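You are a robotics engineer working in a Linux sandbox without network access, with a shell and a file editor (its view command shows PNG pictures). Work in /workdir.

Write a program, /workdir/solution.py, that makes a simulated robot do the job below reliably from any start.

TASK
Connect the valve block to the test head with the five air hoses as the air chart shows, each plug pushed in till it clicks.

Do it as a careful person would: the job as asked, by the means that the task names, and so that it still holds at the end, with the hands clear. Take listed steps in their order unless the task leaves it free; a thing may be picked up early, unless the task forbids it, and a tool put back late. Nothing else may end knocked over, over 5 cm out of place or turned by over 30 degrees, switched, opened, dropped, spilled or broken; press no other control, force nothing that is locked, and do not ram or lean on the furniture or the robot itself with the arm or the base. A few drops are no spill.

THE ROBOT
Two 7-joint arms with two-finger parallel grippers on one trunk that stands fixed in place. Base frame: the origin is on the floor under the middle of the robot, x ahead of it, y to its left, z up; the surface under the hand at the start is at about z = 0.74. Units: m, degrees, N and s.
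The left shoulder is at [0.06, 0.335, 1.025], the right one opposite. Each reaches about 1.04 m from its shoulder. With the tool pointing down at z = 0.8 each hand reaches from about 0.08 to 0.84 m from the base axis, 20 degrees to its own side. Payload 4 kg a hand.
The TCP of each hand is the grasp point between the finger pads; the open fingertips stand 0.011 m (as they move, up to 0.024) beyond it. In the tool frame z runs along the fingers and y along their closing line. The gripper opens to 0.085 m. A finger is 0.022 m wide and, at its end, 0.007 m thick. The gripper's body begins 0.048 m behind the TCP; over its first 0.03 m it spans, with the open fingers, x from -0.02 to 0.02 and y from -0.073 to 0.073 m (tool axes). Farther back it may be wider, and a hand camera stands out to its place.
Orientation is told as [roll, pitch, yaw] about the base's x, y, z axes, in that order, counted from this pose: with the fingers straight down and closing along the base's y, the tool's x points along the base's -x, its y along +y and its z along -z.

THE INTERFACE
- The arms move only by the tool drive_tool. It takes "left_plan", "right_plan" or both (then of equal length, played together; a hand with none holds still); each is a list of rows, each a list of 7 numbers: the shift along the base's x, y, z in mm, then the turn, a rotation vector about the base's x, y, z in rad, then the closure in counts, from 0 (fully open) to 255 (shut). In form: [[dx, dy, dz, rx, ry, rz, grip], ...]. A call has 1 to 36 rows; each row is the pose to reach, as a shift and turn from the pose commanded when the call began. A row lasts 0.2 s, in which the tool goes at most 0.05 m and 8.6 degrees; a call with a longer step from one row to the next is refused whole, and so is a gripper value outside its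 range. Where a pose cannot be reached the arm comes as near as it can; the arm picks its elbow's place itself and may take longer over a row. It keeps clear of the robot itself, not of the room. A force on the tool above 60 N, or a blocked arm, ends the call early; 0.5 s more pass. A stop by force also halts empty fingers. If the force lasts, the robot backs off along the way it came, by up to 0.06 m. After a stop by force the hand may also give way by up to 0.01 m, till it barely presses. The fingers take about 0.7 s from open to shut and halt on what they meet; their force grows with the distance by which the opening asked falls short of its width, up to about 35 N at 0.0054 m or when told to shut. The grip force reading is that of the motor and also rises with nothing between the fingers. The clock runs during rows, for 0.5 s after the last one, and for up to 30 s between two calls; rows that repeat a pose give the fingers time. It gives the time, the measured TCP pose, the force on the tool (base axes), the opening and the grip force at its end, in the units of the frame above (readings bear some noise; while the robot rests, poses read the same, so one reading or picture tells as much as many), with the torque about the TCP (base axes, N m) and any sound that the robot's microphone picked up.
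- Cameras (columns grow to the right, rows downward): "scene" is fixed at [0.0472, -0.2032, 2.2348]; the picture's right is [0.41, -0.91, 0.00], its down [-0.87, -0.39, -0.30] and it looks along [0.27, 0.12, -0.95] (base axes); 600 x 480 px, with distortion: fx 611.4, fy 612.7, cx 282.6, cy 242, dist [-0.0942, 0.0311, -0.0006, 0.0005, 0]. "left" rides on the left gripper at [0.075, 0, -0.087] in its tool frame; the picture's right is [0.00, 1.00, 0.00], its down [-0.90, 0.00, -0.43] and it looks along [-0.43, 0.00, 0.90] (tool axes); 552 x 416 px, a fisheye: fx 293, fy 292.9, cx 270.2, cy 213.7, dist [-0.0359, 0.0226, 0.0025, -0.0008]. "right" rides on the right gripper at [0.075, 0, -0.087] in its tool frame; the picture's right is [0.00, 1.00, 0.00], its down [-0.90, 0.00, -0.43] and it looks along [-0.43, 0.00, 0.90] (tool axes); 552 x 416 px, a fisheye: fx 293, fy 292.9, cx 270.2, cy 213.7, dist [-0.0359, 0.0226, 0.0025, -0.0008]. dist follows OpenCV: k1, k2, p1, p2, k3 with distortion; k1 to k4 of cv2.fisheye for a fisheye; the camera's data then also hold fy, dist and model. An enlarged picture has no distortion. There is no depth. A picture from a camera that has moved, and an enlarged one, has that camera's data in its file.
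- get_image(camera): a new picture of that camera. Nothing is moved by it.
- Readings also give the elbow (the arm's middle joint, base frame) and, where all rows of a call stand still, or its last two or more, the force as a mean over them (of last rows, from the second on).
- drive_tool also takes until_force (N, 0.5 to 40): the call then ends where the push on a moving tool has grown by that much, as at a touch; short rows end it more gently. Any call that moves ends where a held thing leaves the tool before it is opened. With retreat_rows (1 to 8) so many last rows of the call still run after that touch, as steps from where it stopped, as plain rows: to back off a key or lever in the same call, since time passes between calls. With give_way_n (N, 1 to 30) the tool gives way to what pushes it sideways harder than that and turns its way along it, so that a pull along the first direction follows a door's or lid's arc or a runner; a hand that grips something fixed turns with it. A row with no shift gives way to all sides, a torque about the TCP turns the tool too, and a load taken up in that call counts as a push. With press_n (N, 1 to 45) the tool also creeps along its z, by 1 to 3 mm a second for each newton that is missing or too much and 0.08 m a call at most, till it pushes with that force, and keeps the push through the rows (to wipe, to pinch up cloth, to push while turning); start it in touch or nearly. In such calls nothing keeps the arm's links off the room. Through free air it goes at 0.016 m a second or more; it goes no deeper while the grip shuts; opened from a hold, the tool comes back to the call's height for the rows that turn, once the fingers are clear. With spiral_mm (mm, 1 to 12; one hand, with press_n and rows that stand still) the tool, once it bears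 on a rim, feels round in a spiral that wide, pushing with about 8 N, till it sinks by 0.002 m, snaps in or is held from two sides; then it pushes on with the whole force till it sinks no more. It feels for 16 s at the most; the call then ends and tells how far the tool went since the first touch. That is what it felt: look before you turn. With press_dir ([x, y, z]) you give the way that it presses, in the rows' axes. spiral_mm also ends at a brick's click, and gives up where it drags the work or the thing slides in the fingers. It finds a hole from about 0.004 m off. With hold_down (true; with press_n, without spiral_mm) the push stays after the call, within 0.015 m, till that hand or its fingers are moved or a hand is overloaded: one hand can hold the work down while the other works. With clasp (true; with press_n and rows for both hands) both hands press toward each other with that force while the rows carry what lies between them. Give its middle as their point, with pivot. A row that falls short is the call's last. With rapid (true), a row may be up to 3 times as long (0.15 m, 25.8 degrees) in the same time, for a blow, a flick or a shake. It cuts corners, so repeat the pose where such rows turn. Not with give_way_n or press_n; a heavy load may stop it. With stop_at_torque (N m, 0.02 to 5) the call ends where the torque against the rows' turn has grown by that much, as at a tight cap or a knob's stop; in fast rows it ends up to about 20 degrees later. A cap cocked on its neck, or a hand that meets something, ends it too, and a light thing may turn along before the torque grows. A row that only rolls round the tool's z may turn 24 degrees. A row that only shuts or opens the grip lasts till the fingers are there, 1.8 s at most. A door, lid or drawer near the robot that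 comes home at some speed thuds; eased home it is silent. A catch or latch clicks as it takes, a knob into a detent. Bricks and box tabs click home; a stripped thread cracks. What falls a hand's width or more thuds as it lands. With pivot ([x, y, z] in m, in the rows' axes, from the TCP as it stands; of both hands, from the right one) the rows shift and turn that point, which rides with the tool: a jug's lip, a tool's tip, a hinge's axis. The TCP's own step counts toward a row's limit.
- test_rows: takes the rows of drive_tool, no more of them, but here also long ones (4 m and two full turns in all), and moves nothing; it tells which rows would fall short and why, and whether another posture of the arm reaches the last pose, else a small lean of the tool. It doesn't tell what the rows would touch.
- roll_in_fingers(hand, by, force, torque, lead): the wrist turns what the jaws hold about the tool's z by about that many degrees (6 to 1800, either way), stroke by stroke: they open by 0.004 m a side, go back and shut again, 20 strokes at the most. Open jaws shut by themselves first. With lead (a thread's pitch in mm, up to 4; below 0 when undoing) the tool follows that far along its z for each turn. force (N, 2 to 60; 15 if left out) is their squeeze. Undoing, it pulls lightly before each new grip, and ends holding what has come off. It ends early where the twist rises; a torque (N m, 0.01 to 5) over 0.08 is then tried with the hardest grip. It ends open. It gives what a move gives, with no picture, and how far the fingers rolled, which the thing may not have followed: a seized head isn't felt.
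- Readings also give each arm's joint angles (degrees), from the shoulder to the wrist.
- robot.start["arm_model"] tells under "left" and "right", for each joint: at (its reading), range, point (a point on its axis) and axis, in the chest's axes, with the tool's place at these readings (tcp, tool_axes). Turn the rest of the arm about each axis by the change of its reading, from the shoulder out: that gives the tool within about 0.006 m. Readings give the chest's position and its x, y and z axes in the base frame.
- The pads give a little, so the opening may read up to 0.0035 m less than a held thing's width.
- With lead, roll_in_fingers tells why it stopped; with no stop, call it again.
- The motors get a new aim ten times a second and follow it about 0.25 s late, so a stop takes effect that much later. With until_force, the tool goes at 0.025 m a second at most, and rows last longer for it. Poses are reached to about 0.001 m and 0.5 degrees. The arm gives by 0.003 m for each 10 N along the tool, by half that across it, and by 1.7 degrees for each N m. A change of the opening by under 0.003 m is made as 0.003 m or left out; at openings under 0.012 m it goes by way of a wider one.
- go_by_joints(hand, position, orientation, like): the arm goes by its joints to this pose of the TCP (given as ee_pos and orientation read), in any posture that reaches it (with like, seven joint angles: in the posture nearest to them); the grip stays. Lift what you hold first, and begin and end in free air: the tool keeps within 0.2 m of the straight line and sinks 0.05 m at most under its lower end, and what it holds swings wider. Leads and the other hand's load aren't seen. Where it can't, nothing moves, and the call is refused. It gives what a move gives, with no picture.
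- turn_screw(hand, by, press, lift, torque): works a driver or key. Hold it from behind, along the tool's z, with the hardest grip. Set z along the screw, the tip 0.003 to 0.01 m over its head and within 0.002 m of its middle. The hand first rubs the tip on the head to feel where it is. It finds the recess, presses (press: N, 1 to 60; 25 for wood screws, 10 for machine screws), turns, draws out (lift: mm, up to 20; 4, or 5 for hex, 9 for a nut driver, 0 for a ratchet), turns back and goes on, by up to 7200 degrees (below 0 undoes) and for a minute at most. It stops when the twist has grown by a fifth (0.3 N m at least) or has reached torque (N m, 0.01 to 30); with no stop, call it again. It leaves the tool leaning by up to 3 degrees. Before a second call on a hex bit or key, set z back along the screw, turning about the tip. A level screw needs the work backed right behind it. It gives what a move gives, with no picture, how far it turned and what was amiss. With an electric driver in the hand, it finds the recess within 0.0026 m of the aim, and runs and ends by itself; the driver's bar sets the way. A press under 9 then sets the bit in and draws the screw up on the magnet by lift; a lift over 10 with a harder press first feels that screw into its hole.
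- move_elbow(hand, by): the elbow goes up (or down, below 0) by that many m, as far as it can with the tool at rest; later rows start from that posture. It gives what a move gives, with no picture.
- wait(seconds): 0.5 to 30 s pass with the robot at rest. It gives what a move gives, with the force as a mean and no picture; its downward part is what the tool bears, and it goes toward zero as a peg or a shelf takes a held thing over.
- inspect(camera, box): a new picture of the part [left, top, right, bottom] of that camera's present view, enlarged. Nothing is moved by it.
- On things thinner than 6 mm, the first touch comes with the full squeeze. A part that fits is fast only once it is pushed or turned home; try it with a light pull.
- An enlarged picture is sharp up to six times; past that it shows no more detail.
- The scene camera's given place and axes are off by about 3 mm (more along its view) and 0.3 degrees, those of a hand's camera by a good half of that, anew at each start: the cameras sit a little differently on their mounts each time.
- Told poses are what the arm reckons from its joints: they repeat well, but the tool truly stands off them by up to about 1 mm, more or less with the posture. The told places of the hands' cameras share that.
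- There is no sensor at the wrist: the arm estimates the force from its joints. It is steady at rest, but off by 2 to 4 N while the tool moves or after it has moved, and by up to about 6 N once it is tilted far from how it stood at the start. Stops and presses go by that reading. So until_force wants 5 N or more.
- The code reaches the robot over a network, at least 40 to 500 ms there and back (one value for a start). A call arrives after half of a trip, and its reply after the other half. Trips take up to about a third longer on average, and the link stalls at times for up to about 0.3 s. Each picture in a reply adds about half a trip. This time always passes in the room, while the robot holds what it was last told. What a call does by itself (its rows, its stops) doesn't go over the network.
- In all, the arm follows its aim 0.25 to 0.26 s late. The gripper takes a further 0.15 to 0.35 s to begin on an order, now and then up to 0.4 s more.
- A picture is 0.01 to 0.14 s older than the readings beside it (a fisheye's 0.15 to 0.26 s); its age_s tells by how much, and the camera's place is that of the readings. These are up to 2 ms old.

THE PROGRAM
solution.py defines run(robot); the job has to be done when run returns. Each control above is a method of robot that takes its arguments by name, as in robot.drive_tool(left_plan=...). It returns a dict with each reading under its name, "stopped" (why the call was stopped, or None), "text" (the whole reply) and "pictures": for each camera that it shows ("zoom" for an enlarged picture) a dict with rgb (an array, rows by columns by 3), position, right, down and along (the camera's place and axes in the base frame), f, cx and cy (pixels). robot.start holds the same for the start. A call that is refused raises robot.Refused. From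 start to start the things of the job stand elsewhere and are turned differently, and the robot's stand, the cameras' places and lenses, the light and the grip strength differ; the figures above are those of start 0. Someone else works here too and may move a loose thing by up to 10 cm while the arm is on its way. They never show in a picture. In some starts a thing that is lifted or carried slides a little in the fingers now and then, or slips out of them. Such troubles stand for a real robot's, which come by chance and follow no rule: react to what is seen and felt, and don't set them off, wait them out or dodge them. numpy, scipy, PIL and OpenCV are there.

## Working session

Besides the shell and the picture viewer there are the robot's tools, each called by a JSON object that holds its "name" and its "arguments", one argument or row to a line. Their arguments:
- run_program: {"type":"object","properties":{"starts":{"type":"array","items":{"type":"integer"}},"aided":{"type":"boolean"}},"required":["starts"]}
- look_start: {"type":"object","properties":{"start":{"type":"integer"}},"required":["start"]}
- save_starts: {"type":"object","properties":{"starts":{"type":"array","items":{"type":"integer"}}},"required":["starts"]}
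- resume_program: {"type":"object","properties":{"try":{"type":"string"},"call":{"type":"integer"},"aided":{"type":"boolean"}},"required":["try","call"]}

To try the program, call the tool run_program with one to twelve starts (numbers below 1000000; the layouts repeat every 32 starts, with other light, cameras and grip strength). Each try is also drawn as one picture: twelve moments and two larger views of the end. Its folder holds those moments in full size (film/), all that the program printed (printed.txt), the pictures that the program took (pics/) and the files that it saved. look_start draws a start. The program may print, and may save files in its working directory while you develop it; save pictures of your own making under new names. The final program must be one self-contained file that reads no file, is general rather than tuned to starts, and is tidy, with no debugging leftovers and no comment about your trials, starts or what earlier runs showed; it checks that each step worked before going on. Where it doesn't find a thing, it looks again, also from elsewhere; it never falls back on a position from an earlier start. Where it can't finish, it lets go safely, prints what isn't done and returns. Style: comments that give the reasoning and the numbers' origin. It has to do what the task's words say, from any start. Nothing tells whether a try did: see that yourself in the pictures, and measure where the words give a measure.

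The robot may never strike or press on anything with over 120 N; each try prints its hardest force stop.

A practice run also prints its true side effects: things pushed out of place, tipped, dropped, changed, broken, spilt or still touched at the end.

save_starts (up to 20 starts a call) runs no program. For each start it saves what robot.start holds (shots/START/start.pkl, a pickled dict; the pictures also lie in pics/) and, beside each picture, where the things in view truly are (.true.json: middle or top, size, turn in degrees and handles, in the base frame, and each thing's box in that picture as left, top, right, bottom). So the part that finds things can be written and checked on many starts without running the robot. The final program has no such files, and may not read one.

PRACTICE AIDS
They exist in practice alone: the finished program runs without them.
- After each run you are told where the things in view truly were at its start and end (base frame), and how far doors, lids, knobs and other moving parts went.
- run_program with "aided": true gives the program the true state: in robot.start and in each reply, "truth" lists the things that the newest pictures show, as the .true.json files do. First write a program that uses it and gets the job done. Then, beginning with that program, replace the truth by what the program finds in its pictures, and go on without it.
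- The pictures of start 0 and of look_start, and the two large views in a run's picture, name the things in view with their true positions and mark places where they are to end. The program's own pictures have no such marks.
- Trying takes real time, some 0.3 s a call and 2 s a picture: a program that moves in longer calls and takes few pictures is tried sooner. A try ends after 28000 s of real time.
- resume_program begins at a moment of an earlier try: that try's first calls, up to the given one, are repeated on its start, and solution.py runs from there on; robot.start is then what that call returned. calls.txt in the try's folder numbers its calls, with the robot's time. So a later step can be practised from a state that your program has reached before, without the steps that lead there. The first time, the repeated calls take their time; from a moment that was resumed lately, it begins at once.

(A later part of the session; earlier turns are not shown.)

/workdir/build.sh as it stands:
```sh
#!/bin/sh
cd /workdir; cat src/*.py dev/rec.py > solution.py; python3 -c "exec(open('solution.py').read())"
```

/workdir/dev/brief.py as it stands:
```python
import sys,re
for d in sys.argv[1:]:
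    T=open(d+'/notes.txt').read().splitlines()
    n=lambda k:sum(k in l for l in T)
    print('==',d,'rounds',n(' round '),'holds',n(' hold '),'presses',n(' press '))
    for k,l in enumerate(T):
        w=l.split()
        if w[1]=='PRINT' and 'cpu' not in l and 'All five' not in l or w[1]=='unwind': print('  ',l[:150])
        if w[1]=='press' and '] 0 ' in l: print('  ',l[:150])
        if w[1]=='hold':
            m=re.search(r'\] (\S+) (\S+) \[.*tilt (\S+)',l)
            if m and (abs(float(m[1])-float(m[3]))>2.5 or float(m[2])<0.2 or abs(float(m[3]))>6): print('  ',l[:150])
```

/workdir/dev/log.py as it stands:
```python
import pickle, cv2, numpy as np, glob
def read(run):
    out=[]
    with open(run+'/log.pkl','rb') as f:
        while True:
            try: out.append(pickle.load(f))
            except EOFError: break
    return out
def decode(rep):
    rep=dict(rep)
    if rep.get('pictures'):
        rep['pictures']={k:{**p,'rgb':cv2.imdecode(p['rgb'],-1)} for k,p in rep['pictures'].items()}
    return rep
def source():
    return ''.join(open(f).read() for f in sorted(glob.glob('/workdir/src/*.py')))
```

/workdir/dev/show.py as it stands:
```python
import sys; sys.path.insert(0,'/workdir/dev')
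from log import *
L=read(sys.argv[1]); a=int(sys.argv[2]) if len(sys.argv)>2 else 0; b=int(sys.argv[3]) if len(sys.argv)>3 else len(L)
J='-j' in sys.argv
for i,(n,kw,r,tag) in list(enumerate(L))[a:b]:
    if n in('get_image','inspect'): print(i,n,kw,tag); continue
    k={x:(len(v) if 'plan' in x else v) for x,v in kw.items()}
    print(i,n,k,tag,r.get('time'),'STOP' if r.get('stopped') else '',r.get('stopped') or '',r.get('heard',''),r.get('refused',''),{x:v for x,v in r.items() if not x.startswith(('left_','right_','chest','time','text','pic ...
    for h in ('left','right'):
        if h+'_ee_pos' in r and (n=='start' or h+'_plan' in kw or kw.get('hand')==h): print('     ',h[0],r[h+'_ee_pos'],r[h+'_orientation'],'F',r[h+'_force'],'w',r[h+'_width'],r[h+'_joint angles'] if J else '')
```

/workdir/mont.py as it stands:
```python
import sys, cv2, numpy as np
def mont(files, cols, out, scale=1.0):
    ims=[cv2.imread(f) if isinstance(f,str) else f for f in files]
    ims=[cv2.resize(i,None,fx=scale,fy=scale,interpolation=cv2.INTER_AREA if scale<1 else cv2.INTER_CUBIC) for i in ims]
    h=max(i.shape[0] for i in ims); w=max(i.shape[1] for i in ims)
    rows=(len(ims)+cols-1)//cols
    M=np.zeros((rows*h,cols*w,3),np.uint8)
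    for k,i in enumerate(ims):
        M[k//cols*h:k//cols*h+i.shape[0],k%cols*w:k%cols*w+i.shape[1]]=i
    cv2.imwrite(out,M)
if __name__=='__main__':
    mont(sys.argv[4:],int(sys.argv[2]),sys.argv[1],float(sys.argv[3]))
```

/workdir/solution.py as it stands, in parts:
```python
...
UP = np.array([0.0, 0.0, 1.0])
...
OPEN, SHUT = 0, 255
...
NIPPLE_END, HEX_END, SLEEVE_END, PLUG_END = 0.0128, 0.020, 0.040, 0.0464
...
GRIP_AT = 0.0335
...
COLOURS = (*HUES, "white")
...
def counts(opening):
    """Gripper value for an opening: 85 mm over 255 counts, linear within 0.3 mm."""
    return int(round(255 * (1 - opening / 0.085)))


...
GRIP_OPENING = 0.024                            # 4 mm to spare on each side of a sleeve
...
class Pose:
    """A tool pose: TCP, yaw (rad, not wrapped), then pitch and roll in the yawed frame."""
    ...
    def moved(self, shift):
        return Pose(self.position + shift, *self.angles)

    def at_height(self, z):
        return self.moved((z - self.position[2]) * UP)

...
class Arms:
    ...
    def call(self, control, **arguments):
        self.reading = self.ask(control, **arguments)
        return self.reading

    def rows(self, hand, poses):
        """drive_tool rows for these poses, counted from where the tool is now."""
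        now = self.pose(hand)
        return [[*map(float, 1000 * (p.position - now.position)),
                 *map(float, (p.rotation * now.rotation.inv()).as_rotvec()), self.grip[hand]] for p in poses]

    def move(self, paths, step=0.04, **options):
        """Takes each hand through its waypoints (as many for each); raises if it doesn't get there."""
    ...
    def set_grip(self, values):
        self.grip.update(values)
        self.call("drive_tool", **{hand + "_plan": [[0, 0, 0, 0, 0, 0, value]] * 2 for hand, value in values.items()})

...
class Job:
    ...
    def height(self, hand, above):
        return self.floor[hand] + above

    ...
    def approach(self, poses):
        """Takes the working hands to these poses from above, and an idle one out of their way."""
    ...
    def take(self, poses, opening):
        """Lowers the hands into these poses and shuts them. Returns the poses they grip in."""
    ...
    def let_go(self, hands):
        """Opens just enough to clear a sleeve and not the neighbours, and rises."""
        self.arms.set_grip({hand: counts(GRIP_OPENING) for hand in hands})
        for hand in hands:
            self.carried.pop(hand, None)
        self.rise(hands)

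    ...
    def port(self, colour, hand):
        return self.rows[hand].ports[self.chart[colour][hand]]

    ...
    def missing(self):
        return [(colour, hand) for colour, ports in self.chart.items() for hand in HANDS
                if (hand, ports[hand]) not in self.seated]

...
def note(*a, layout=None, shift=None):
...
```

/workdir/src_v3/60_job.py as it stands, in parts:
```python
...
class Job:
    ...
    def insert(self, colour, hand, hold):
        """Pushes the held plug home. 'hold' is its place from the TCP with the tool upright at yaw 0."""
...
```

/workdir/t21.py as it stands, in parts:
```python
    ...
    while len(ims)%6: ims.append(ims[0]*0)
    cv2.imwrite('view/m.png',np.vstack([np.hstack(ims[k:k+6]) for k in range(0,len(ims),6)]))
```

View /workdir/view/a.png

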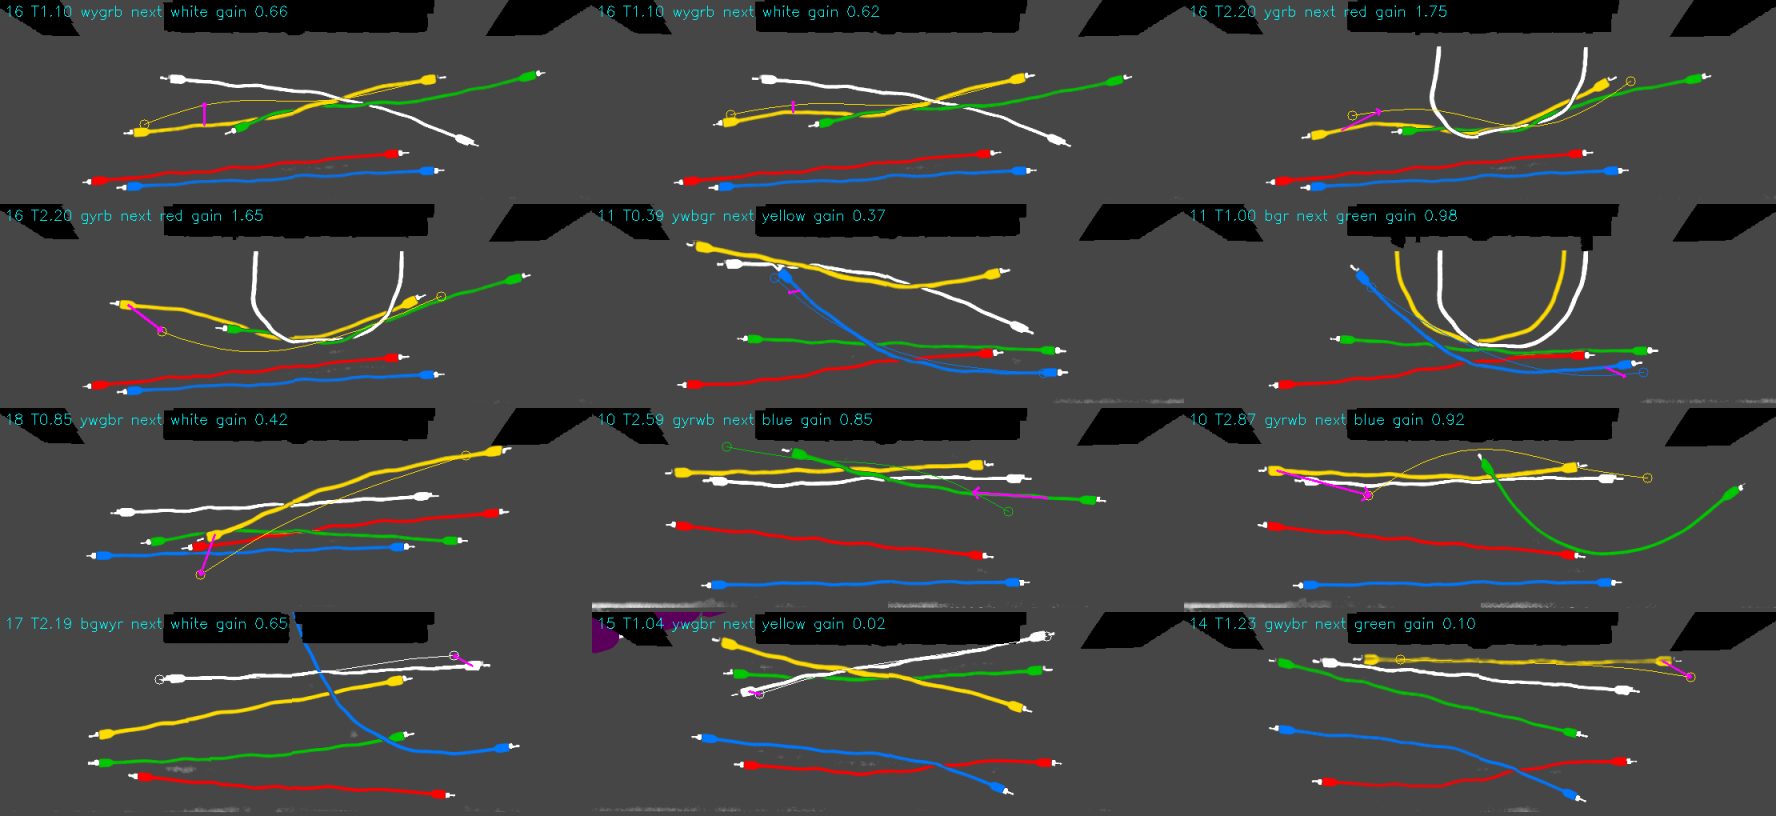

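```bash
cd /workdir; cat > dev/exp_fault.py <<'EOF'

_rng=np.random.default_rng()
Job.MAX_ROUNDS=40
PLAN={'drop':{(int(_rng.integers(1,5)),'left'),(int(_rng.integers(2,5)),'right')},'pull':['proud','gone']}
_mh=Job.measure_hold
def measure_hold(self,colour,hand,hold):
    done=5-len(dict(self.missing()))
    if (done,hand) in PLAN['drop']:
        PLAN['drop'].discard((done,hand)); note('FAULT drop',colour,hand)
        self.arms.set_grip({hand:counts(0.03)}); self.arms.call('wait',seconds=1); self.arms.set_grip({hand:SHUT})
    return _mh(self,colour,hand,hold)
_cs=Job.check_seats
def check_seats(self):
    while PLAN['pull']:
        kind=PLAN['pull'].pop(); colour=COLOURS[_rng.integers(5)]; hand='left' if kind=='proud' else 'right'
        if _rng.random()<0.5: hand='right' if hand=='left' else 'left'
        note('FAULT',kind,colour,hand); row=self.rows[hand]; a=self.arms
        pose=Pose(self.port(colour,hand)-(GRIP_AT-NIPPLE_END)*row.inward+0.0175*UP,row.yaw)
        self.approach({hand:pose.at_height(self.height(hand,self.TRAVEL))})
        try:
            self.take({hand:pose},GRIP_OPENING)
            a.move({hand:[a.pose(hand).moved(-0.02*row.inward)]},step=0.004)
            if kind=='proud': a.move({hand:[pose.moved(-0.005*row.inward)]},step=0.004,until_force=8)
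        except Setback as e: note('fault failed',e)
        self.let_go([hand])
    _cs(self)
Job.measure_hold=measure_hold; Job.check_seats=check_seats
EOF
./build.sh; cat dev/exp_fault.py >> solution.py; sed -i "s/or w\[1\]=='unwind'/or w[1] in('unwind','FAULT','fault')/" dev/brief.py
```

```text
(no output)
```

{"name": "run_program", "arguments": {
  "starts": [34,35,36,37],
  "aided": true
}}

```text
start 34: the program ran to its end; ended at 1080 s after 563 calls; force stops 0; side effects: none; picture: runs/021_start34/film.png
truly, at the start (base frame, m): blue air hose middle [0.365, -0.106, 0.744]; blue hose plug middle [0.365, 0.179, 0.748], turned 180.0 degrees; blue hose plug middle [0.364, -0.391, 0.748], turned 0.0 degrees; red air hose middle [0.515, -0.025, 0.744]; red hose plug middle [0.516, 0.26, 0.748], turned -177.0 degrees; red hose plug middle [0.516, -0.31, 0.748], turned 0.0 degrees; green air hose middle [0.455, -0.172, 0.744]; green hose plug middle [0.458, 0.113, 0.748], turned 179.0 degrees; green hose plug middle [0.453, -0.457, 0.748], turned -1.0 degrees; yellow air hose middle [0.55, -0.104, 0.745]; yellow hose plug middle [0.484, 0.172, 0.748], turned -158.0 degrees; yellow hose plug middle [0.596, -0.385, 0.748], turned 9.0 degrees; white air hose middle [0.606, -0.171, 0.744]; white hose plug middle [0.576, 0.112, 0.748], turned -174.0 degrees; white hose plug middle [0.636, -0.455, 0.748], turned 6.0 degrees
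truly, at the end (base frame, m): blue air hose middle [0.478, -0.06, 0.767]; blue hose plug middle [0.62, 0.03, 0.792], turned 90.0 degrees; blue hose plug middle [0.619, -0.157, 0.792], turned 89.0 degrees; red air hose middle [0.494, -0.067, 0.767]; red hose plug middle [0.62, 0.102, 0.792], turned 91.0 degrees; red hose plug middle [0.619, -0.194, 0.792], turned 92.0 degrees; green air hose middle [0.479, -0.139, 0.764]; green hose plug middle [0.62, -0.041, 0.792], turned 89.0 degrees; green hose plug middle [0.619, -0.23, 0.792], turned 90.0 degrees; yellow air hose middle [0.5, -0.102, 0.762]; yellow hose plug middle [0.62, 0.066, 0.791], turned 90.0 degrees; yellow hose plug middle [0.62, -0.266, 0.792], turned 90.0 degrees; white air hose middle [0.553, -0.145, 0.747]; white hose plug middle [0.564, 0.059, 0.754], turned 117.0 degrees; white hose plug middle [0.665, -0.398, 0.749], turned 25.0 degrees; air chart middle [0.844, 0.229, 0.873], turned -85.0 degrees
Trying again: the red plug slipped out of the right hand
Trying again: stopped in row 4 (right hand): the force on the tool changed by as much as was asked; the commanded pose now lies on the row's line, as far along as the tool got
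Trying again: stopped in row 6 (right hand): the force on the tool changed by as much as was asked; the commanded pose now lies on the row's line, as far along as the tool got
Trying again: stopped in row 6 (right hand): the force on the tool changed by as much as was asked; the commanded pose now lies on the row's line, as far along as the tool got
Trying again: the white plug slipped out of the left hand
Trying again: stopped in row 7 (left hand): the force on the tool changed by as much as was asked; the commanded pose now lies on the row's line, as far along as the tool got
Trying again: stopped in row 7 (right hand): the force on the tool changed by as much as was asked; the commanded pose now lies on the row's line, as far along as the tool got
Trying again: stopped in row 6 (left hand): the force on the tool changed by as much as was asked; the commanded pose now lies on the row's line, as far along as the tool got
Trying again: stopped in row 6 (right hand): the force on the tool changed by as much as was asked; the commanded pose now lies on the row's line, as far along as the tool got
Not done: the white hose's left plug, the white hose's right plug
cpu 98.7

start 35: the program ran to its end; ended at 1035 s after 411 calls; force stops 0; side effects: none; picture: runs/021_start35/film.png
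truly, at the start (base frame, m): blue air hose middle [0.283, -0.124, 0.744]; blue hose plug middle [0.295, 0.16, 0.748], turned 177.0 degrees; blue hose plug middle [0.27, -0.409, 0.748], turned -3.0 degrees; red air hose middle [0.318, 0.018, 0.744]; red hose plug middle [0.306, 0.303, 0.748], turned -178.0 degrees; red hose plug middle [0.329, -0.267, 0.748], turned 2.0 degrees; green air hose middle [0.466, 0.009, 0.746]; green hose plug middle [0.463, 0.294, 0.748], turned 176.0 degrees; green hose plug middle [0.476, -0.275, 0.748], turned 2.0 degrees; yellow air hose middle [0.41, 0.051, 0.744]; yellow hose plug middle [0.429, 0.336, 0.748], turned 176.0 degrees; yellow hose plug middle [0.391, -0.233, 0.748], turned -4.0 degrees; white air hose middle [0.466, -0.124, 0.744]; white hose plug middle [0.494, 0.159, 0.748], turned 174.0 degrees; white hose plug middle [0.442, -0.408, 0.748], turned -3.0 degrees
truly, at the end (base frame, m): blue air hose middle [0.383, -0.018, 0.765]; blue hose plug middle [0.52, 0.08, 0.792], turned 89.0 degrees; blue hose plug middle [0.52, -0.108, 0.792], turned 91.0 degrees; red air hose middle [0.391, -0.003, 0.771]; red hose plug middle [0.52, 0.152, 0.792], turned 90.0 degrees; red hose plug middle [0.52, -0.144, 0.792], turned 91.0 degrees; green air hose middle [0.398, -0.054, 0.772]; green hose plug middle [0.52, 0.009, 0.792], turned 89.0 degrees; green hose plug middle [0.52, -0.18, 0.792], turned 90.0 degrees; yellow air hose middle [0.397, -0.051, 0.766]; yellow hose plug middle [0.52, 0.116, 0.792], turned -92.0 degrees; yellow hose plug middle [0.52, -0.215, 0.792], turned -4.0 degrees; white air hose middle [0.398, -0.088, 0.785]; white hose plug middle [0.52, 0.044, 0.792], turned 89.0 degrees; white hose plug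 middle [0.52, -0.252, 0.792], turned 90.0 degrees; air chart middle [0.738, 0.245, 0.873], turned -71.0 degrees
Trying again: the yellow plug slipped out of the left hand
Trying again: the yellow plug slipped out of the right hand
Trying again: the white plug didn't click in
Trying again: stopped in row 3 (right hand): the force on the tool changed by as much as was asked; the commanded pose now lies on the row's line, as far along as the tool got
All five hoses are connected as the chart shows.
cpu 52.4

start 36: the program ran to its end; ended at 922 s after 519 calls; force stops 0; side effects: none; picture: runs/021_start36/film.png
truly, at the start (base frame, m): blue air hose middle [0.372, 0.007, 0.744]; blue hose plug middle [0.375, 0.291, 0.748], turned -179.0 degrees; blue hose plug middle [0.329, -0.272, 0.748], turned -20.0 degrees; red air hose middle [0.396, -0.111, 0.744]; red hose plug middle [0.403, 0.174, 0.748], turned 178.0 degrees; red hose plug middle [0.388, -0.396, 0.748], turned -2.0 degrees; green air hose middle [0.559, -0.012, 0.744]; green hose plug middle [0.546, 0.272, 0.748], turned -177.0 degrees; green hose plug middle [0.572, -0.297, 0.748], turned 3.0 degrees; yellow air hose middle [0.621, -0.151, 0.744]; yellow hose plug middle [0.608, 0.134, 0.748], turned -177.0 degrees; yellow hose plug middle [0.634, -0.435, 0.748], turned 3.0 degrees; white air hose middle [0.455, 0.019, 0.744]; white hose plug middle [0.473, 0.304, 0.748], turned 176.0 degrees; white hose plug middle [0.437, -0.265, 0.748], turned -4.0 degrees
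truly, at the end (base frame, m): blue air hose middle [0.479, -0.067, 0.765]; blue hose plug middle [0.62, 0.03, 0.792], turned 90.0 degrees; blue hose plug middle [0.62, -0.158, 0.792], turned 90.0 degrees; red air hose middle [0.472, -0.054, 0.762]; red hose plug middle [0.62, 0.102, 0.792], turned 90.0 degrees; red hose plug middle [0.534, -0.294, 0.748], turned 34.0 degrees; green air hose middle [0.485, -0.12, 0.765]; green hose plug middle [0.62, -0.042, 0.792], turned 89.0 degrees; green hose plug middle [0.619, -0.23, 0.792], turned 91.0 degrees; yellow air hose middle [0.499, -0.103, 0.763]; yellow hose plug middle [0.62, 0.066, 0.792], turned 90.0 degrees; yellow hose plug middle [0.619, -0.266, 0.791], turned 89.0 degrees; white air hose middle [0.488, -0.149, 0.774]; white hose plug middle [0.62, -0.006, 0.792], turned 90.0 degrees; white hose plug middle [0.619, -0.302, 0.792], turned 91.0 degrees; air chart middle [0.823, 0.208, 0.873], turned -72.0 degrees
ain: stopped in row 4 (right hand): the force on the tool changed by as much as was asked; the commanded pose now lies on the row's line, as far along as the tool got
Trying again: stopped in row 4 (right hand): the force on the tool changed by as much as was asked; the commanded pose now lies on the row's line, as far along as the tool got
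Trying again: stopped in row 4 (right hand): the force on the tool changed by as much as was asked; the commanded pose now lies on the row's line, as far along as the tool got
Trying again: stopped in row 4 (right hand): the force on the tool changed by as much as was asked; the commanded pose now lies on the row's line, as far along as the tool got
Trying again: stopped in row 6 (right hand): the force on the tool changed by as much as was asked; the commanded pose now lies on the row's line, as far along as the tool got
Trying again: stopped in row 4 (right hand): the force on the tool changed by as much as was asked; the commanded pose now lies on the row's line, as far along as the tool got
Trying again: stopped in row 4 (right hand): the force on the tool changed by as much as was asked; the commanded pose now lies on the row's line, as far along as the tool got
Trying again: stopped in row 7 (right hand): the force on the tool changed by as much as was asked; the commanded pose now lies on the row's line, as far along as the tool got
Trying again: stopped in row 6 (right hand): the force on the tool changed by as much as was asked; the commanded pose now lies on the row's line, as far along as the tool got
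Trying again: stopped in row 6 (right hand): the force on the tool changed by as much as was asked; the commanded pose now lies on the row's line, as far along as the tool got
Trying again: stopped in row 4 (right hand): the force on the tool changed by as much as was asked; the commanded pose now lies on the row's line, as far along as the tool got
Trying again: stopped in row 6 (right hand): the force on the tool changed by as much as was asked; the commanded pose now lies on the row's line, as far along as the tool got
Trying again: stopped in row 4 (right hand): the force on the tool changed by as much as was asked; the commanded pose now lies on the row's line, as far along as the tool got
Trying again: stopped in row 7 (right hand): the force on the tool changed by as much as was asked; the commanded pose now lies on the row's line, as far along as the tool got
Not done: the red hose's right plug
cpu 85.3

start 37: the program ran to its end; ended at 902 s after 450 calls; force stops 0; side effects: none; picture: runs/021_start37/film.png
truly, at the start (base frame, m): blue air hose middle [0.275, 0.024, 0.744]; blue hose plug middle [0.298, 0.308, 0.748], turned 175.0 degrees; blue hose plug middle [0.251, -0.26, 0.748], turned -5.0 degrees; red air hose middle [0.345, -0.128, 0.744]; red hose plug middle [0.3, 0.154, 0.748], turned -171.0 degrees; red hose plug middle [0.39, -0.409, 0.748], turned 9.0 degrees; green air hose middle [0.429, 0.02, 0.745]; green hose plug middle [0.378, 0.3, 0.748], turned -171.0 degrees; green hose plug middle [0.474, -0.261, 0.748], turned 5.0 degrees; yellow air hose middle [0.445, 0.006, 0.746]; yellow hose plug middle [0.475, 0.288, 0.748], turned 180.0 degrees; yellow hose plug middle [0.387, -0.273, 0.748], turned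 -13.0 degrees; white air hose middle [0.435, -0.103, 0.745]; white hose plug middle [0.386, 0.17, 0.749], turned -154.0 degrees; white hose plug middle [0.426, -0.385, 0.748], turned 1.0 degrees; air chart middle [0.698, 0.331, 0.873], turned -76.0 degrees
truly, at the end (base frame, m): blue air hose middle [0.379, -0.011, 0.765]; blue hose plug middle [0.52, 0.08, 0.792], turned 90.0 degrees; blue hose plug middle [0.52, -0.108, 0.791], turned 90.0 degrees; red air hose middle [0.381, -0.009, 0.764]; red hose plug middle [0.52, 0.152, 0.792], turned 90.0 degrees; red hose plug middle [0.451, -0.249, 0.748], turned 34.0 degrees; green air hose middle [0.387, -0.071, 0.764]; green hose plug middle [0.52, 0.008, 0.792], turned 89.0 degrees; green hose plug middle [0.519, -0.18, 0.791], turned 91.0 degrees; yellow air hose middle [0.399, -0.052, 0.767]; yellow hose plug middle [0.52, 0.116, 0.792], turned 90.0 degrees; yellow hose plug middle [0.516, -0.216, 0.792], turned 91.0 degrees; white air hose middle [0.394, -0.105, 0.766]; white hose plug middle [0.52, 0.044, 0.792], turned 90.0 degrees; white hose plug middle [0.52, -0.252, 0.792], turned 90.0 degrees; air chart middle [0.698, 0.331, 0.873], turned -76.0 degrees
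ain: stopped in row 7 (right hand): the force on the tool changed by as much as was asked; the commanded pose now lies on the row's line, as far along as the tool got
Trying again: stopped in row 4 (right hand): the force on the tool changed by as much as was asked; the commanded pose now lies on the row's line, as far along as the tool got
Trying again: stopped in row 7 (right hand): the force on the tool changed by as much as was asked; the commanded pose now lies on the row's line, as far along as the tool got
Trying again: stopped in row 6 (right hand): the force on the tool changed by as much as was asked; the commanded pose now lies on the row's line, as far along as the tool got
Trying again: stopped in row 4 (right hand): the force on the tool changed by as much as was asked; the commanded pose now lies on the row's line, as far along as the tool got
Trying again: stopped in row 6 (right hand): the force on the tool changed by as much as was asked; the commanded pose now lies on the row's line, as far along as the tool got
Trying again: stopped in row 6 (right hand): the force on the tool changed by as much as was asked; the commanded pose now lies on the row's line, as far along as the tool got
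Trying again: stopped in row 6 (right hand): the force on the tool changed by as much as was asked; the commanded pose now lies on the row's line, as far along as the tool got
Trying again: stopped in row 4 (right hand): the force on the tool changed by as much as was asked; the commanded pose now lies on the row's line, as far along as the tool got
Trying again: stopped in row 4 (right hand): the force on the tool changed by as much as was asked; the commanded pose now lies on the row's line, as far along as the tool got
Trying again: stopped in row 6 (right hand): the force on the tool changed by as much as was asked; the commanded pose now lies on the row's line, as far along as the tool got
Trying again: stopped in row 7 (right hand): the force on the tool changed by as much as was asked; the commanded pose now lies on the row's line, as far along as the tool got
Trying again: stopped in row 5 (right hand): the force on the tool changed by as much as was asked; the commanded pose now lies on the row's line, as far along as the tool got
Trying again: stopped in row 7 (right hand): the force on the tool changed by as much as was asked; the commanded pose now lies on the row's line, as far along as the tool got
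Not done: the red hose's right plug
cpu 70.6
```

```bash
cd /workdir; for s in 34 36 37; do echo == $s; awk '/FAULT/{f=1} f' runs/021_start$s/notes.txt | grep -v -e ' seat ' -e ' hold ' -e ' press '| sed 's/PRINT Trying again: stopped in//; s/the force on the tool.*/F/' | cut -c1-110 | head -42; done
```

```text
== 34
[105] FAULT drop red right
[108] PRINT Trying again: the red plug slipped out of the right hand
[116] round blue 2.21 shift red right g1.87 at [ 0.413 -0.127] yaw -67 by [-0.061  0.079] turn -20 o17
[121]  row 4 (right hand): F
[131] round blue 2.06 shift red right g0.68 at [ 0.437 -0.161] yaw -39 by [-0.021  0.056] turn 12 o17
[134]  row 6 (right hand): F
[142] round blue 2.06 shift red right g0.57 at [ 0.518 -0.201] yaw -21 by [-0.038  0.046] turn 12 o17
[145]  row 6 (right hand): F
[153] round blue 2.05 shift red right g1.36 at [ 0.497 -0.19 ] yaw -26 by [-0.015  0.099] turn -20 o17
[164] round red 0.336 shift red right g-0.41 at [ 0.388 -0.043] yaw -66 by [0.002 0.02 ] turn 4 o17
[179] round white 0 None
[188] FAULT drop white left
[191] PRINT Trying again: the white plug slipped out of the left hand
[199] round blue 0.782 shift white left g0.53 at [ 0.473 -0.1  ] yaw 114 by [0.073 0.032] turn 0 o17
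[216] round blue 2.46 shift white right g1.46 at [ 0.541 -0.115] yaw -63 by [ 0.04  -0.006] turn -8 o17
[227] round blue 2.44 shift white right g1.04 at [ 0.556 -0.136] yaw -65 by [-0.054 -0.025] turn -12 o17
[238] round blue 2.47 shift white left g1.38 at [ 0.475 -0.067] yaw 104 by [ 0.037 -0.014] turn 8 o17
[249] round blue 2.43 shift white right g1.07 at [ 0.527 -0.136] yaw -69 by [0.056 0.022] turn 12 o17
[266] round blue 2.48 shift white left g0.75 at [ 0.509 -0.07 ] yaw 125 by [ 0.06 -0.  ] turn 0 o17
[277] round blue 2.45 shift white left g0.63 at [ 0.508 -0.094] yaw 121 by [ 0.01  -0.017] turn 4 o17
[288] round blue 2.44 shift white right g0.53 at [ 0.544 -0.172] yaw -61 by [-0.084  0.086] turn -24 o17
[312] round None 2.45 shift white left g0.54 at [ 0.517 -0.115] yaw 122 by [ 0.018 -0.009] turn -4 o17
[329] round None 2.47 shift white right g0.20 at [ 0.531 -0.133] yaw -63 by [0.036 0.018] turn 0 o17
[346] round None 2.48 shift white left g0.16 at [ 0.518 -0.091] yaw 125 by [ 0.06 -0.  ] turn -12 o17
[363] round None 2.48 shift white left g-0.21 at [ 0.514 -0.094] yaw 123 by [0.034 0.022] turn -8 o17
[380] round None 2.44 shift white left g-0.07 at [ 0.507 -0.064] yaw 128 by [-0.011 -0.038] turn 0 o17
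[391] round None 2.37 shift white left g-0.04 at [ 0.489 -0.082] yaw 114 by [ 0.02  -0.004] turn 0 o17
[402] round None 2.38 shift white left g-0.33 at [ 0.513 -0.115] yaw 124 by [ 0.02 -0.  ] turn -4 o17
[413] round None 2.36 shift white left g-0.84 at [ 0.496 -0.076] yaw 117 by [-0.009 -0.018] turn -4 o17
[424] round None 2.38 shift white left g-0.52 at [ 0.494 -0.106] yaw 118 by [ 0.02  -0.002] turn 4 o17
[435] round None 2.35 shift white left g-0.85 at [ 0.491 -0.082] yaw 117 by [ 0.02  -0.003] turn -4 o17
[446] round None 2.34 shift white left g-0.96 at [ 0.517 -0.118] yaw 126 by [0.02 0.  ] turn -4 o17
[457] round None 2.35 shift white left g-1.19 at [0.527 0.031] yaw 21 by [-0.082  0.057] turn -20 o17
[460]  row 7 (left hand): F
[468] round None 2.31 shift white left g-1.21 at [ 0.534 -0.136] yaw 120 by [ 0.02  -0.002] turn -4 o17
[482] round None 2.3 shift white right g-1.56 at [ 0.566 -0.181] yaw -60 by [-0.06   0.005] turn -12 o17
[485]  row 7 (right hand): F
[493] round None 2.31 shift white left g-1.79 at [ 0.507 -0.094] yaw 126 by [ 0.018 -0.008] turn -4 o17
[507] round None 2.3 shift white left g-1.90 at [ 0.519 -0.112] yaw 125 by [ 0.02 -0.  ] turn -4 o17
[521] round None 2.3 shift white left g-2.02 at [ 0.541 -0.136] yaw 124 by [ 0.02 -0.  ] turn -4 o17
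[535] round None 2.3 shift white left g-2.12 at [ 0.549 -0.136] yaw 123 by [ 0.02  -0.001] turn -4 o17
[546] round None 2.3 shift white left g-1.90 at [0.474 0.005] yaw 54 by [-0.033  0.094] turn -20 o17
== 36
[116] FAULT drop red right
[119] PRINT Trying again: the red plug slipped out of the right hand
[124] round white 1.16 shift red right g0.36 at [ 0.535 -0.224] yaw -34 by [-0.074 -0.029] turn -16 o17
[129]  row 3 (right hand): F
[136] round white 1.15 shift red right g0.26 at [ 0.512 -0.219] yaw -39 by [-0.058 -0.017] turn -12 o17
[141]  row 3 (right hand): F
[148] round white 1.47 shift red right g1.01 at [ 0.556 -0.258] yaw 188 by [-0.055 -0.023] turn 0 o24
[152]  row 5 (right hand): F
[158] round white 1.15 shift red right g-0.60 at [ 0.482 -0.21 ] yaw -36 by [-0.038 -0.013] turn -8 o17
[188] round None 1.15 shift red right g-0.76 at [ 0.491 -0.217] yaw -36 by [-0.035 -0.049] turn -12 o17
[191]  row 7 (right hand): F
[196] round None 1.15 shift red right g0.22 at [ 0.542 -0.263] yaw 315 by [-0.042 -0.042] turn 12 o24
[199]  row 5 (right hand): F
[204] round None 1.15 shift red right g-0.65 at [ 0.512 -0.243] yaw -45 by [-0.043 -0.042] turn -12 o17
[209]  row 4 (right hand): F
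[216] round None 1.15 shift red right g-0.71 at [ 0.44  -0.147] yaw -61 by [-0.088  0.157] turn -36 o17
[219]  row 6 (right hand): F
[224] round None 1.15 shift red right g-0.42 at [ 0.454 -0.168] yaw -53 by [-0.108  0.144] turn -36 o17
[227]  row 7 (right hand): F
[232] round None 1.15 shift red right g-0.77 at [ 0.454 -0.168] yaw -54 by [-0.106  0.146] turn -36 o17
[235]  row 7 (right hand): F
[240] round None 1.15 shift red right g-0.81 at [ 0.472 -0.192] yaw -62 by [-0.018 -0.036] turn -8 o17
[243]  row 6 (right hand): F
[248] round None 1.15 shift red right g-0.92 at [ 0.457 -0.171] yaw -53 by [-0.109  0.143] turn -36 o17
[251]  row 7 (right hand): F
[256] round None 1.15 shift red right g-0.79 at [ 0.416 -0.084] yaw -71 by [ 0.134 -0.04 ] turn 0 o17
[259]  row 6 (right hand): F
[264] round None 1.15 shift red right g-0.94 at [ 0.415 -0.081] yaw -74 by [ 0.133 -0.045] turn 0 o17
[267]  row 7 (right hand): F
[272] round None 1.15 shift red right g-1.41 at [ 0.512 -0.246] yaw -51 by [-0.08  -0.006] turn 16 o17
[277]  row 3 (right hand): F
[284] round None 1.15 shift red right g-1.34 at [ 0.444 -0.141] yaw -66 by [-0.081  0.183] turn -40 o17
[287]  row 6 (right hand): F
[292] round None 1.15 shift red right g-1.65 at [ 0.512 -0.246] yaw -52 by [-0.08  -0.004] turn 16 o17
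[297]  row 3 (right hand): F
[304] round None 1.15 shift red right g-1.43 at [ 0.436 -0.117] yaw -71 by [ 0.06  -0.053] turn -16 o17
[307]  row 6 (right hand): F
[312] round None 1.15 shift red right g-1.65 at [ 0.438 -0.12 ] yaw -72 by [ 0.059 -0.054] turn -16 o17
[315]  row 7 (right hand): F
[323] round None 1.15 shift red right g-0.97 at [ 0.533 -0.284] yaw 308 by [-0.048 -0.037] turn -12 o24
[328]  row 4 (right hand): F
[338] round None 1.15 shift red right g-1.28 at [ 0.532 -0.285] yaw 308 by [-0.048 -0.037] turn -12 o24
== 37
[133] FAULT drop red left
[136] PRINT Trying again: the red plug slipped out of the left hand
[144] round red 0 None
[160] FAULT drop red right
[163] PRINT Trying again: the red plug slipped out of the right hand
[168] round None 1.15 shift red right g0.77 at [ 0.443 -0.214] yaw 315 by [-0.098 -0.017] turn 20 o24
[171]  row 7 (right hand): F
[176] round None 1.15 shift red right g-0.18 at [ 0.393 -0.16 ] yaw -54 by [-0.02  -0.057] turn -12 o17
[179]  row 7 (right hand): F
[184] round None 1.15 shift red right g-0.49 at [ 0.341 -0.085] yaw -66 by [-0.088  0.109] turn -28 o17
[187]  row 6 (right hand): F
[192] round None 1.15 shift red right g-0.50 at [ 0.34  -0.079] yaw -67 by [ 0.137 -0.029] turn -28 o17
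[195]  row 6 (right hand): F
[200] round None 1.15 shift red right g-0.80 at [ 0.377 -0.136] yaw -53 by [ 0.055 -0.023] turn -12 o17
[203]  row 7 (right hand): F
[208] round None 1.15 shift red right g-0.57 at [ 0.419 -0.196] yaw -52 by [-0.063 -0.049] turn -16 o17
[213]  row 4 (right hand): F
[220] round None 1.15 shift red right g-0.72 at [ 0.356 -0.103] yaw -56 by [ 0.076 -0.065] turn -20 o17
[223]  row 7 (right hand): F
[228] round None 1.15 shift red right g-0.86 at [ 0.342 -0.076] yaw -69 by [-0.08   0.205] turn -44 o17
[231]  row 6 (right hand): F
[236] round None 1.15 shift red right g-1.06 at [ 0.343 -0.076] yaw -69 by [-0.08   0.205] turn -44 o17
[239]  row 5 (right hand): F
[244] round None 1.15 shift red right g-1.12 at [ 0.357 -0.106] yaw -57 by [ 0.075 -0.066] turn -20 o17
[247]  row 6 (right hand): F
[252] round None 1.15 shift red right g-1.03 at [ 0.423 -0.202] yaw -51 by [-0.017 -0.058] turn -12 o17
[257]  row 4 (right hand): F
[264] round None 1.15 shift red right g-1.29 at [ 0.324 -0.037] yaw -64 by [ 0.138 -0.022] turn -28 o17
[267]  row 6 (right hand): F
[272] round None 1.15 shift red right g-1.35 at [ 0.36  -0.106] yaw -56 by [-0.111  0.166] turn -40 o17
[275]  row 7 (right hand): F
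[280] round None 1.15 shift red right g-1.88 at [ 0.426 -0.205] yaw -53 by [-0.018 -0.057] turn -12 o17
[285]  row 4 (right hand): F
[292] round None 1.15 shift red right g-1.90 at [ 0.339 -0.056] yaw -56 by [-0.058  0.17 ] turn 36 o17
[295]  row 6 (right hand): F
[300] round None 1.15 shift red right g-1.83 at [ 0.349 -0.079] yaw -70 by [ 0.116 -0.031] turn -24 o17
[303]  row 6 (right hand): F
[308] round None 1.15 shift red right g-1.95 at [ 0.358 -0.1  ] yaw -61 by [-0.111  0.115] turn -32 o17
[311]  row 5 (right hand): F
[316] round None 1.15 shift red right g-2.18 at [ 0.359 -0.103] yaw -61 by [-0.111  0.115] turn -32 o17
[319]  row 7 (right hand): F
[324] round None 1.15 shift red right g-2.58 at [ 0.337 -0.052] yaw -56 by [-0.06  0.17] turn 36 o17
```

```bash
cd /workdir; python3 mont.py view/a.png 5 0.52 $(ls runs/021_start34/map_*.png | tail -30)
```

```text
(no output)
```

View /workdir/view/a.png

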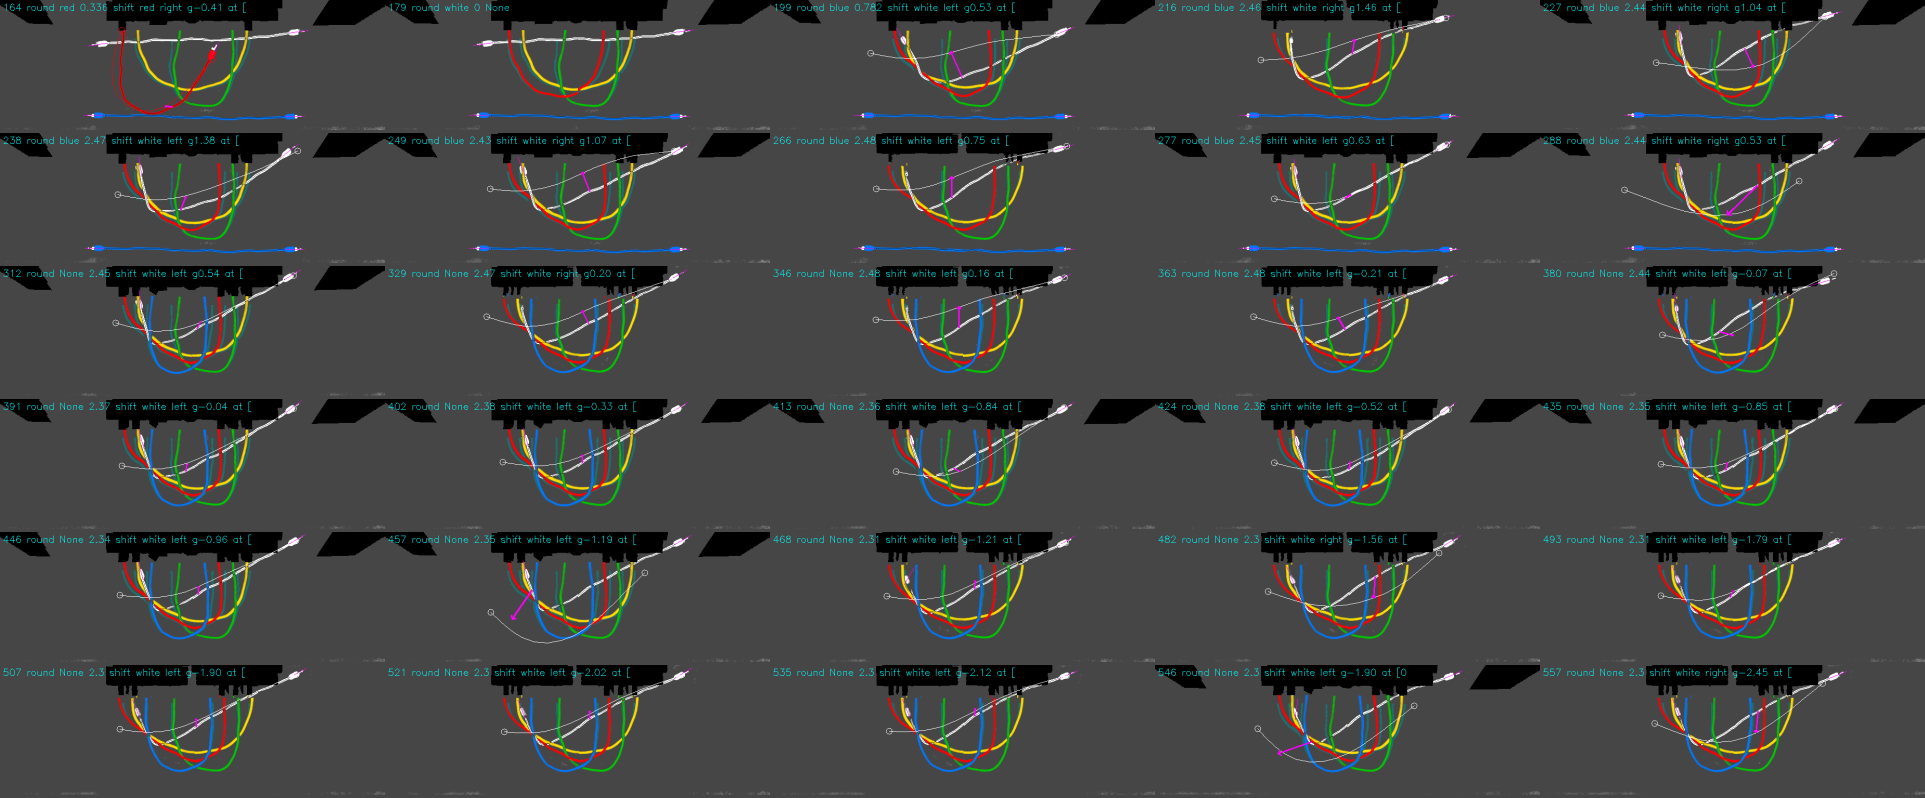

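```bash
cd /workdir; python3 dev/show.py runs/021_start37 164 186 | cut -c1-170; cat > t24.py <<'EOF'
import sys; sys.path.insert(0,'dev')
from log import *
ims=[]
for a in sys.argv[1:]:
    d,i=a.split(':'); L=read('runs/'+d); r=decode(L[int(i)][2]); p=list(r['pictures'].values())[0]
    im=cv2.resize(p['rgb'][:330,:,::-1],None,fx=1.6,fy=1.6); cv2.putText(im,a,(5,20),0,0.7,(0,255,255),2); ims.append(im)
while len(ims)%2: ims.append(ims[0]*0)
cv2.imwrite('view/m.png',np.vstack([np.hstack(ims[k:k+2]) for k in range(0,len(ims),2)]))
EOF
python3 t24.py 021_start37:168 021_start36:188 021_start34:116 021_start34:198
```

```text
164 drive_tool {'left_plan': 2, 'right_plan': 2}  361.7     {"left joints allow a turn about the tool's z of": [70.0, -360.0], "right joints allow a turn about the tool's
      l [0.4901, 0.232, 0.9199] [0.2, 1.3, -0.4] F [0.6, -2.9, -0.3] w 0.0243 
      r [0.4807, -0.1433, 0.8336] [0.0, -0.6, -0.1] F [-0.1, 1.0, 0.5] w 0.024 
165 drive_tool {'right_plan': 3}  362.9     {"right joints allow a turn about the tool's z of": [360.0, -80.0]}
      r [0.4809, -0.1437, 0.8897] [0.0, -0.7, -0.1] F [-0.4, 0.1, -1.0] w 0.024 
166 drive_tool {'left_plan': 7, 'right_plan': 7}  365.0     {"left joints allow a turn about the tool's z of": [90.0, -330.0], "right joints allow a turn about the tool's
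      l [0.3794, 0.1805, 1.0396] [0.2, 0.1, -0.3] F [0.4, -2.2, 0.8] w 0.0852 
      r [0.3794, -0.2787, 1.0406] [-0.1, 0.0, 0.1] F [-0.5, 0.3, -0.4] w 0.0852 
167 get_image {'camera': 'left'} 
168 get_image {'camera': 'right'} 
169 drive_tool {'left_plan': 10, 'right_plan': 10}  369.5     {"left joints allow a turn about the tool's z of": [60.0, -360.0], "right joints allow a turn about the tool
      l [0.3599, 0.4015, 1.0402] [-0.1, -0.1, 0.1] F [1.6, -1.4, -0.2] w 0.0852 
      r [0.4429, -0.2147, 0.8895] [0.1, -0.1, -44.8] F [-0.9, 0.5, 0.4] w 0.0852 
170 drive_tool {'right_plan': 7}  371.6     {"right joints allow a turn about the tool's z of": [360.0, -120.0]}
      r [0.4437, -0.2134, 0.7917] [0.0, -0.1, -45.3] F [1.1, -0.6, 5.1] w 0.0243 
171 drive_tool {'right_plan': 7, 'until_force': 10}  373.6 STOP stopped in row 7 (right hand): the force on the tool changed by as much as was asked; the commanded pose n
      r [0.4492, -0.2139, 0.7769] [1.6, -0.9, -44.9] F [-0.4, 0.1, 5.6] w 0.0243 
172 drive_tool {'left_plan': 2, 'right_plan': 2}  375.4     {"left joints allow a turn about the tool's z of": [60.0, -360.0], "right joints allow a turn about the tool's
      l [0.3596, 0.4016, 1.0404] [-0.1, -0.2, 0.1] F [1.1, -0.4, -0.1] w 0.0237 
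      r [0.4491, -0.2137, 0.7767] [1.5, -0.8, -44.9] F [-0.6, 0.1, 5.1] w 0.0243 
173 drive_tool {'right_plan': 4}  376.8     {"right joints allow a turn about the tool's z of": [360.0, -120.0]}
      r [0.4477, -0.2142, 0.8874] [1.2, -0.6, -45.0] F [-1.4, 1.1, -0.1] w 0.024 
174 drive_tool {'left_plan': 8, 'right_plan': 8}  379.1     {"left joints allow a turn about the tool's z of": [90.0, -330.0], "right joints allow a turn about the tool's
      l [0.3798, 0.1805, 1.0396] [0.1, 0.1, 0.1] F [1.3, -1.3, -1.1] w 0.0852 
      r [0.3796, -0.2798, 1.0413] [0.1, 0.0, 0.0] F [-1.1, 0.0, -1.3] w 0.0852 
175 get_image {'camera': 'left'} 
176 get_image {'camera': 'right'} 
177 drive_tool {'left_plan': 11, 'right_plan': 11}  383.9     {"left joints allow a turn about the tool's z of": [60.0, -360.0], "right joints allow a turn about the tool
      l [0.3596, 0.401, 1.0404] [0.0, 0.0, 0.1] F [0.9, -2.6, -1.0] w 0.0852 
      r [0.3927, -0.1601, 0.8879] [-0.2, 0.0, -53.9] F [-1.7, -0.3, 0.1] w 0.0852 
178 drive_tool {'right_plan': 8}  386.1     {"right joints allow a turn about the tool's z of": [340.0, -140.0]}
      r [0.3928, -0.1599, 0.7894] [-0.2, 0.0, -54.7] F [-0.4, 0.4, 0.8] w 0.0168 
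179 drive_tool {'right_plan': 7, 'until_force': 10}  388.4 STOP stopped in row 7 (right hand): the force on the tool changed by as much as was asked; the commanded pose n
      r [0.3975, -0.1597, 0.7707] [1.1, -0.4, -54.0] F [-0.1, 1.3, 4.1] w 0.0168 
180 drive_tool {'left_plan': 2, 'right_plan': 2}  391.0     {"left joints allow a turn about the tool's z of": [60.0, -360.0], "right joints allow a turn about the tool's
      l [0.3595, 0.401, 1.0405] [0.0, 0.0, 0.1] F [0.9, -2.6, -1.1] w 0.0243 
      r [0.3975, -0.1591, 0.7719] [1.1, -0.4, -53.9] F [-2.3, 1.0, 1.9] w 0.0237 
181 drive_tool {'right_plan': 4}  392.5     {"right joints allow a turn about the tool's z of": [340.0, -150.0]}
      r [0.3966, -0.1604, 0.8875] [0.8, 0.1, -54.0] F [-0.7, -0.2, -1.0] w 0.0237 
182 drive_tool {'left_plan': 9, 'right_plan': 9}  394.9     {"left joints allow a turn about the tool's z of": [90.0, -330.0], "right joints allow a turn about the tool's
      l [0.3785, 0.1804, 1.0402] [0.2, 0.1, 0.2] F [-0.6, -2.6, 0.4] w 0.0852 
      r [0.3796, -0.2793, 1.0404] [0.0, -0.5, -0.2] F [-1.8, 1.4, -0.5] w 0.0852 
183 get_image {'camera': 'left'} 
184 get_image {'camera': 'right'} 
185 drive_tool {'left_plan': 12, 'right_plan': 12}  399.9     {"left joints allow a turn about the tool's z of": [60.0, -360.0], "right joints allow a turn about the tool
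      l [0.3598, 0.401, 1.0398] [-0.2, -0.1, 0.0] F [-0.1, -1.7, 1.0] w 0.0852 
      r [0.341, -0.085, 0.8879] [0.0, 0.2, -66.0] F [-0.5, 1.5, -0.1] w 0.0852 
```

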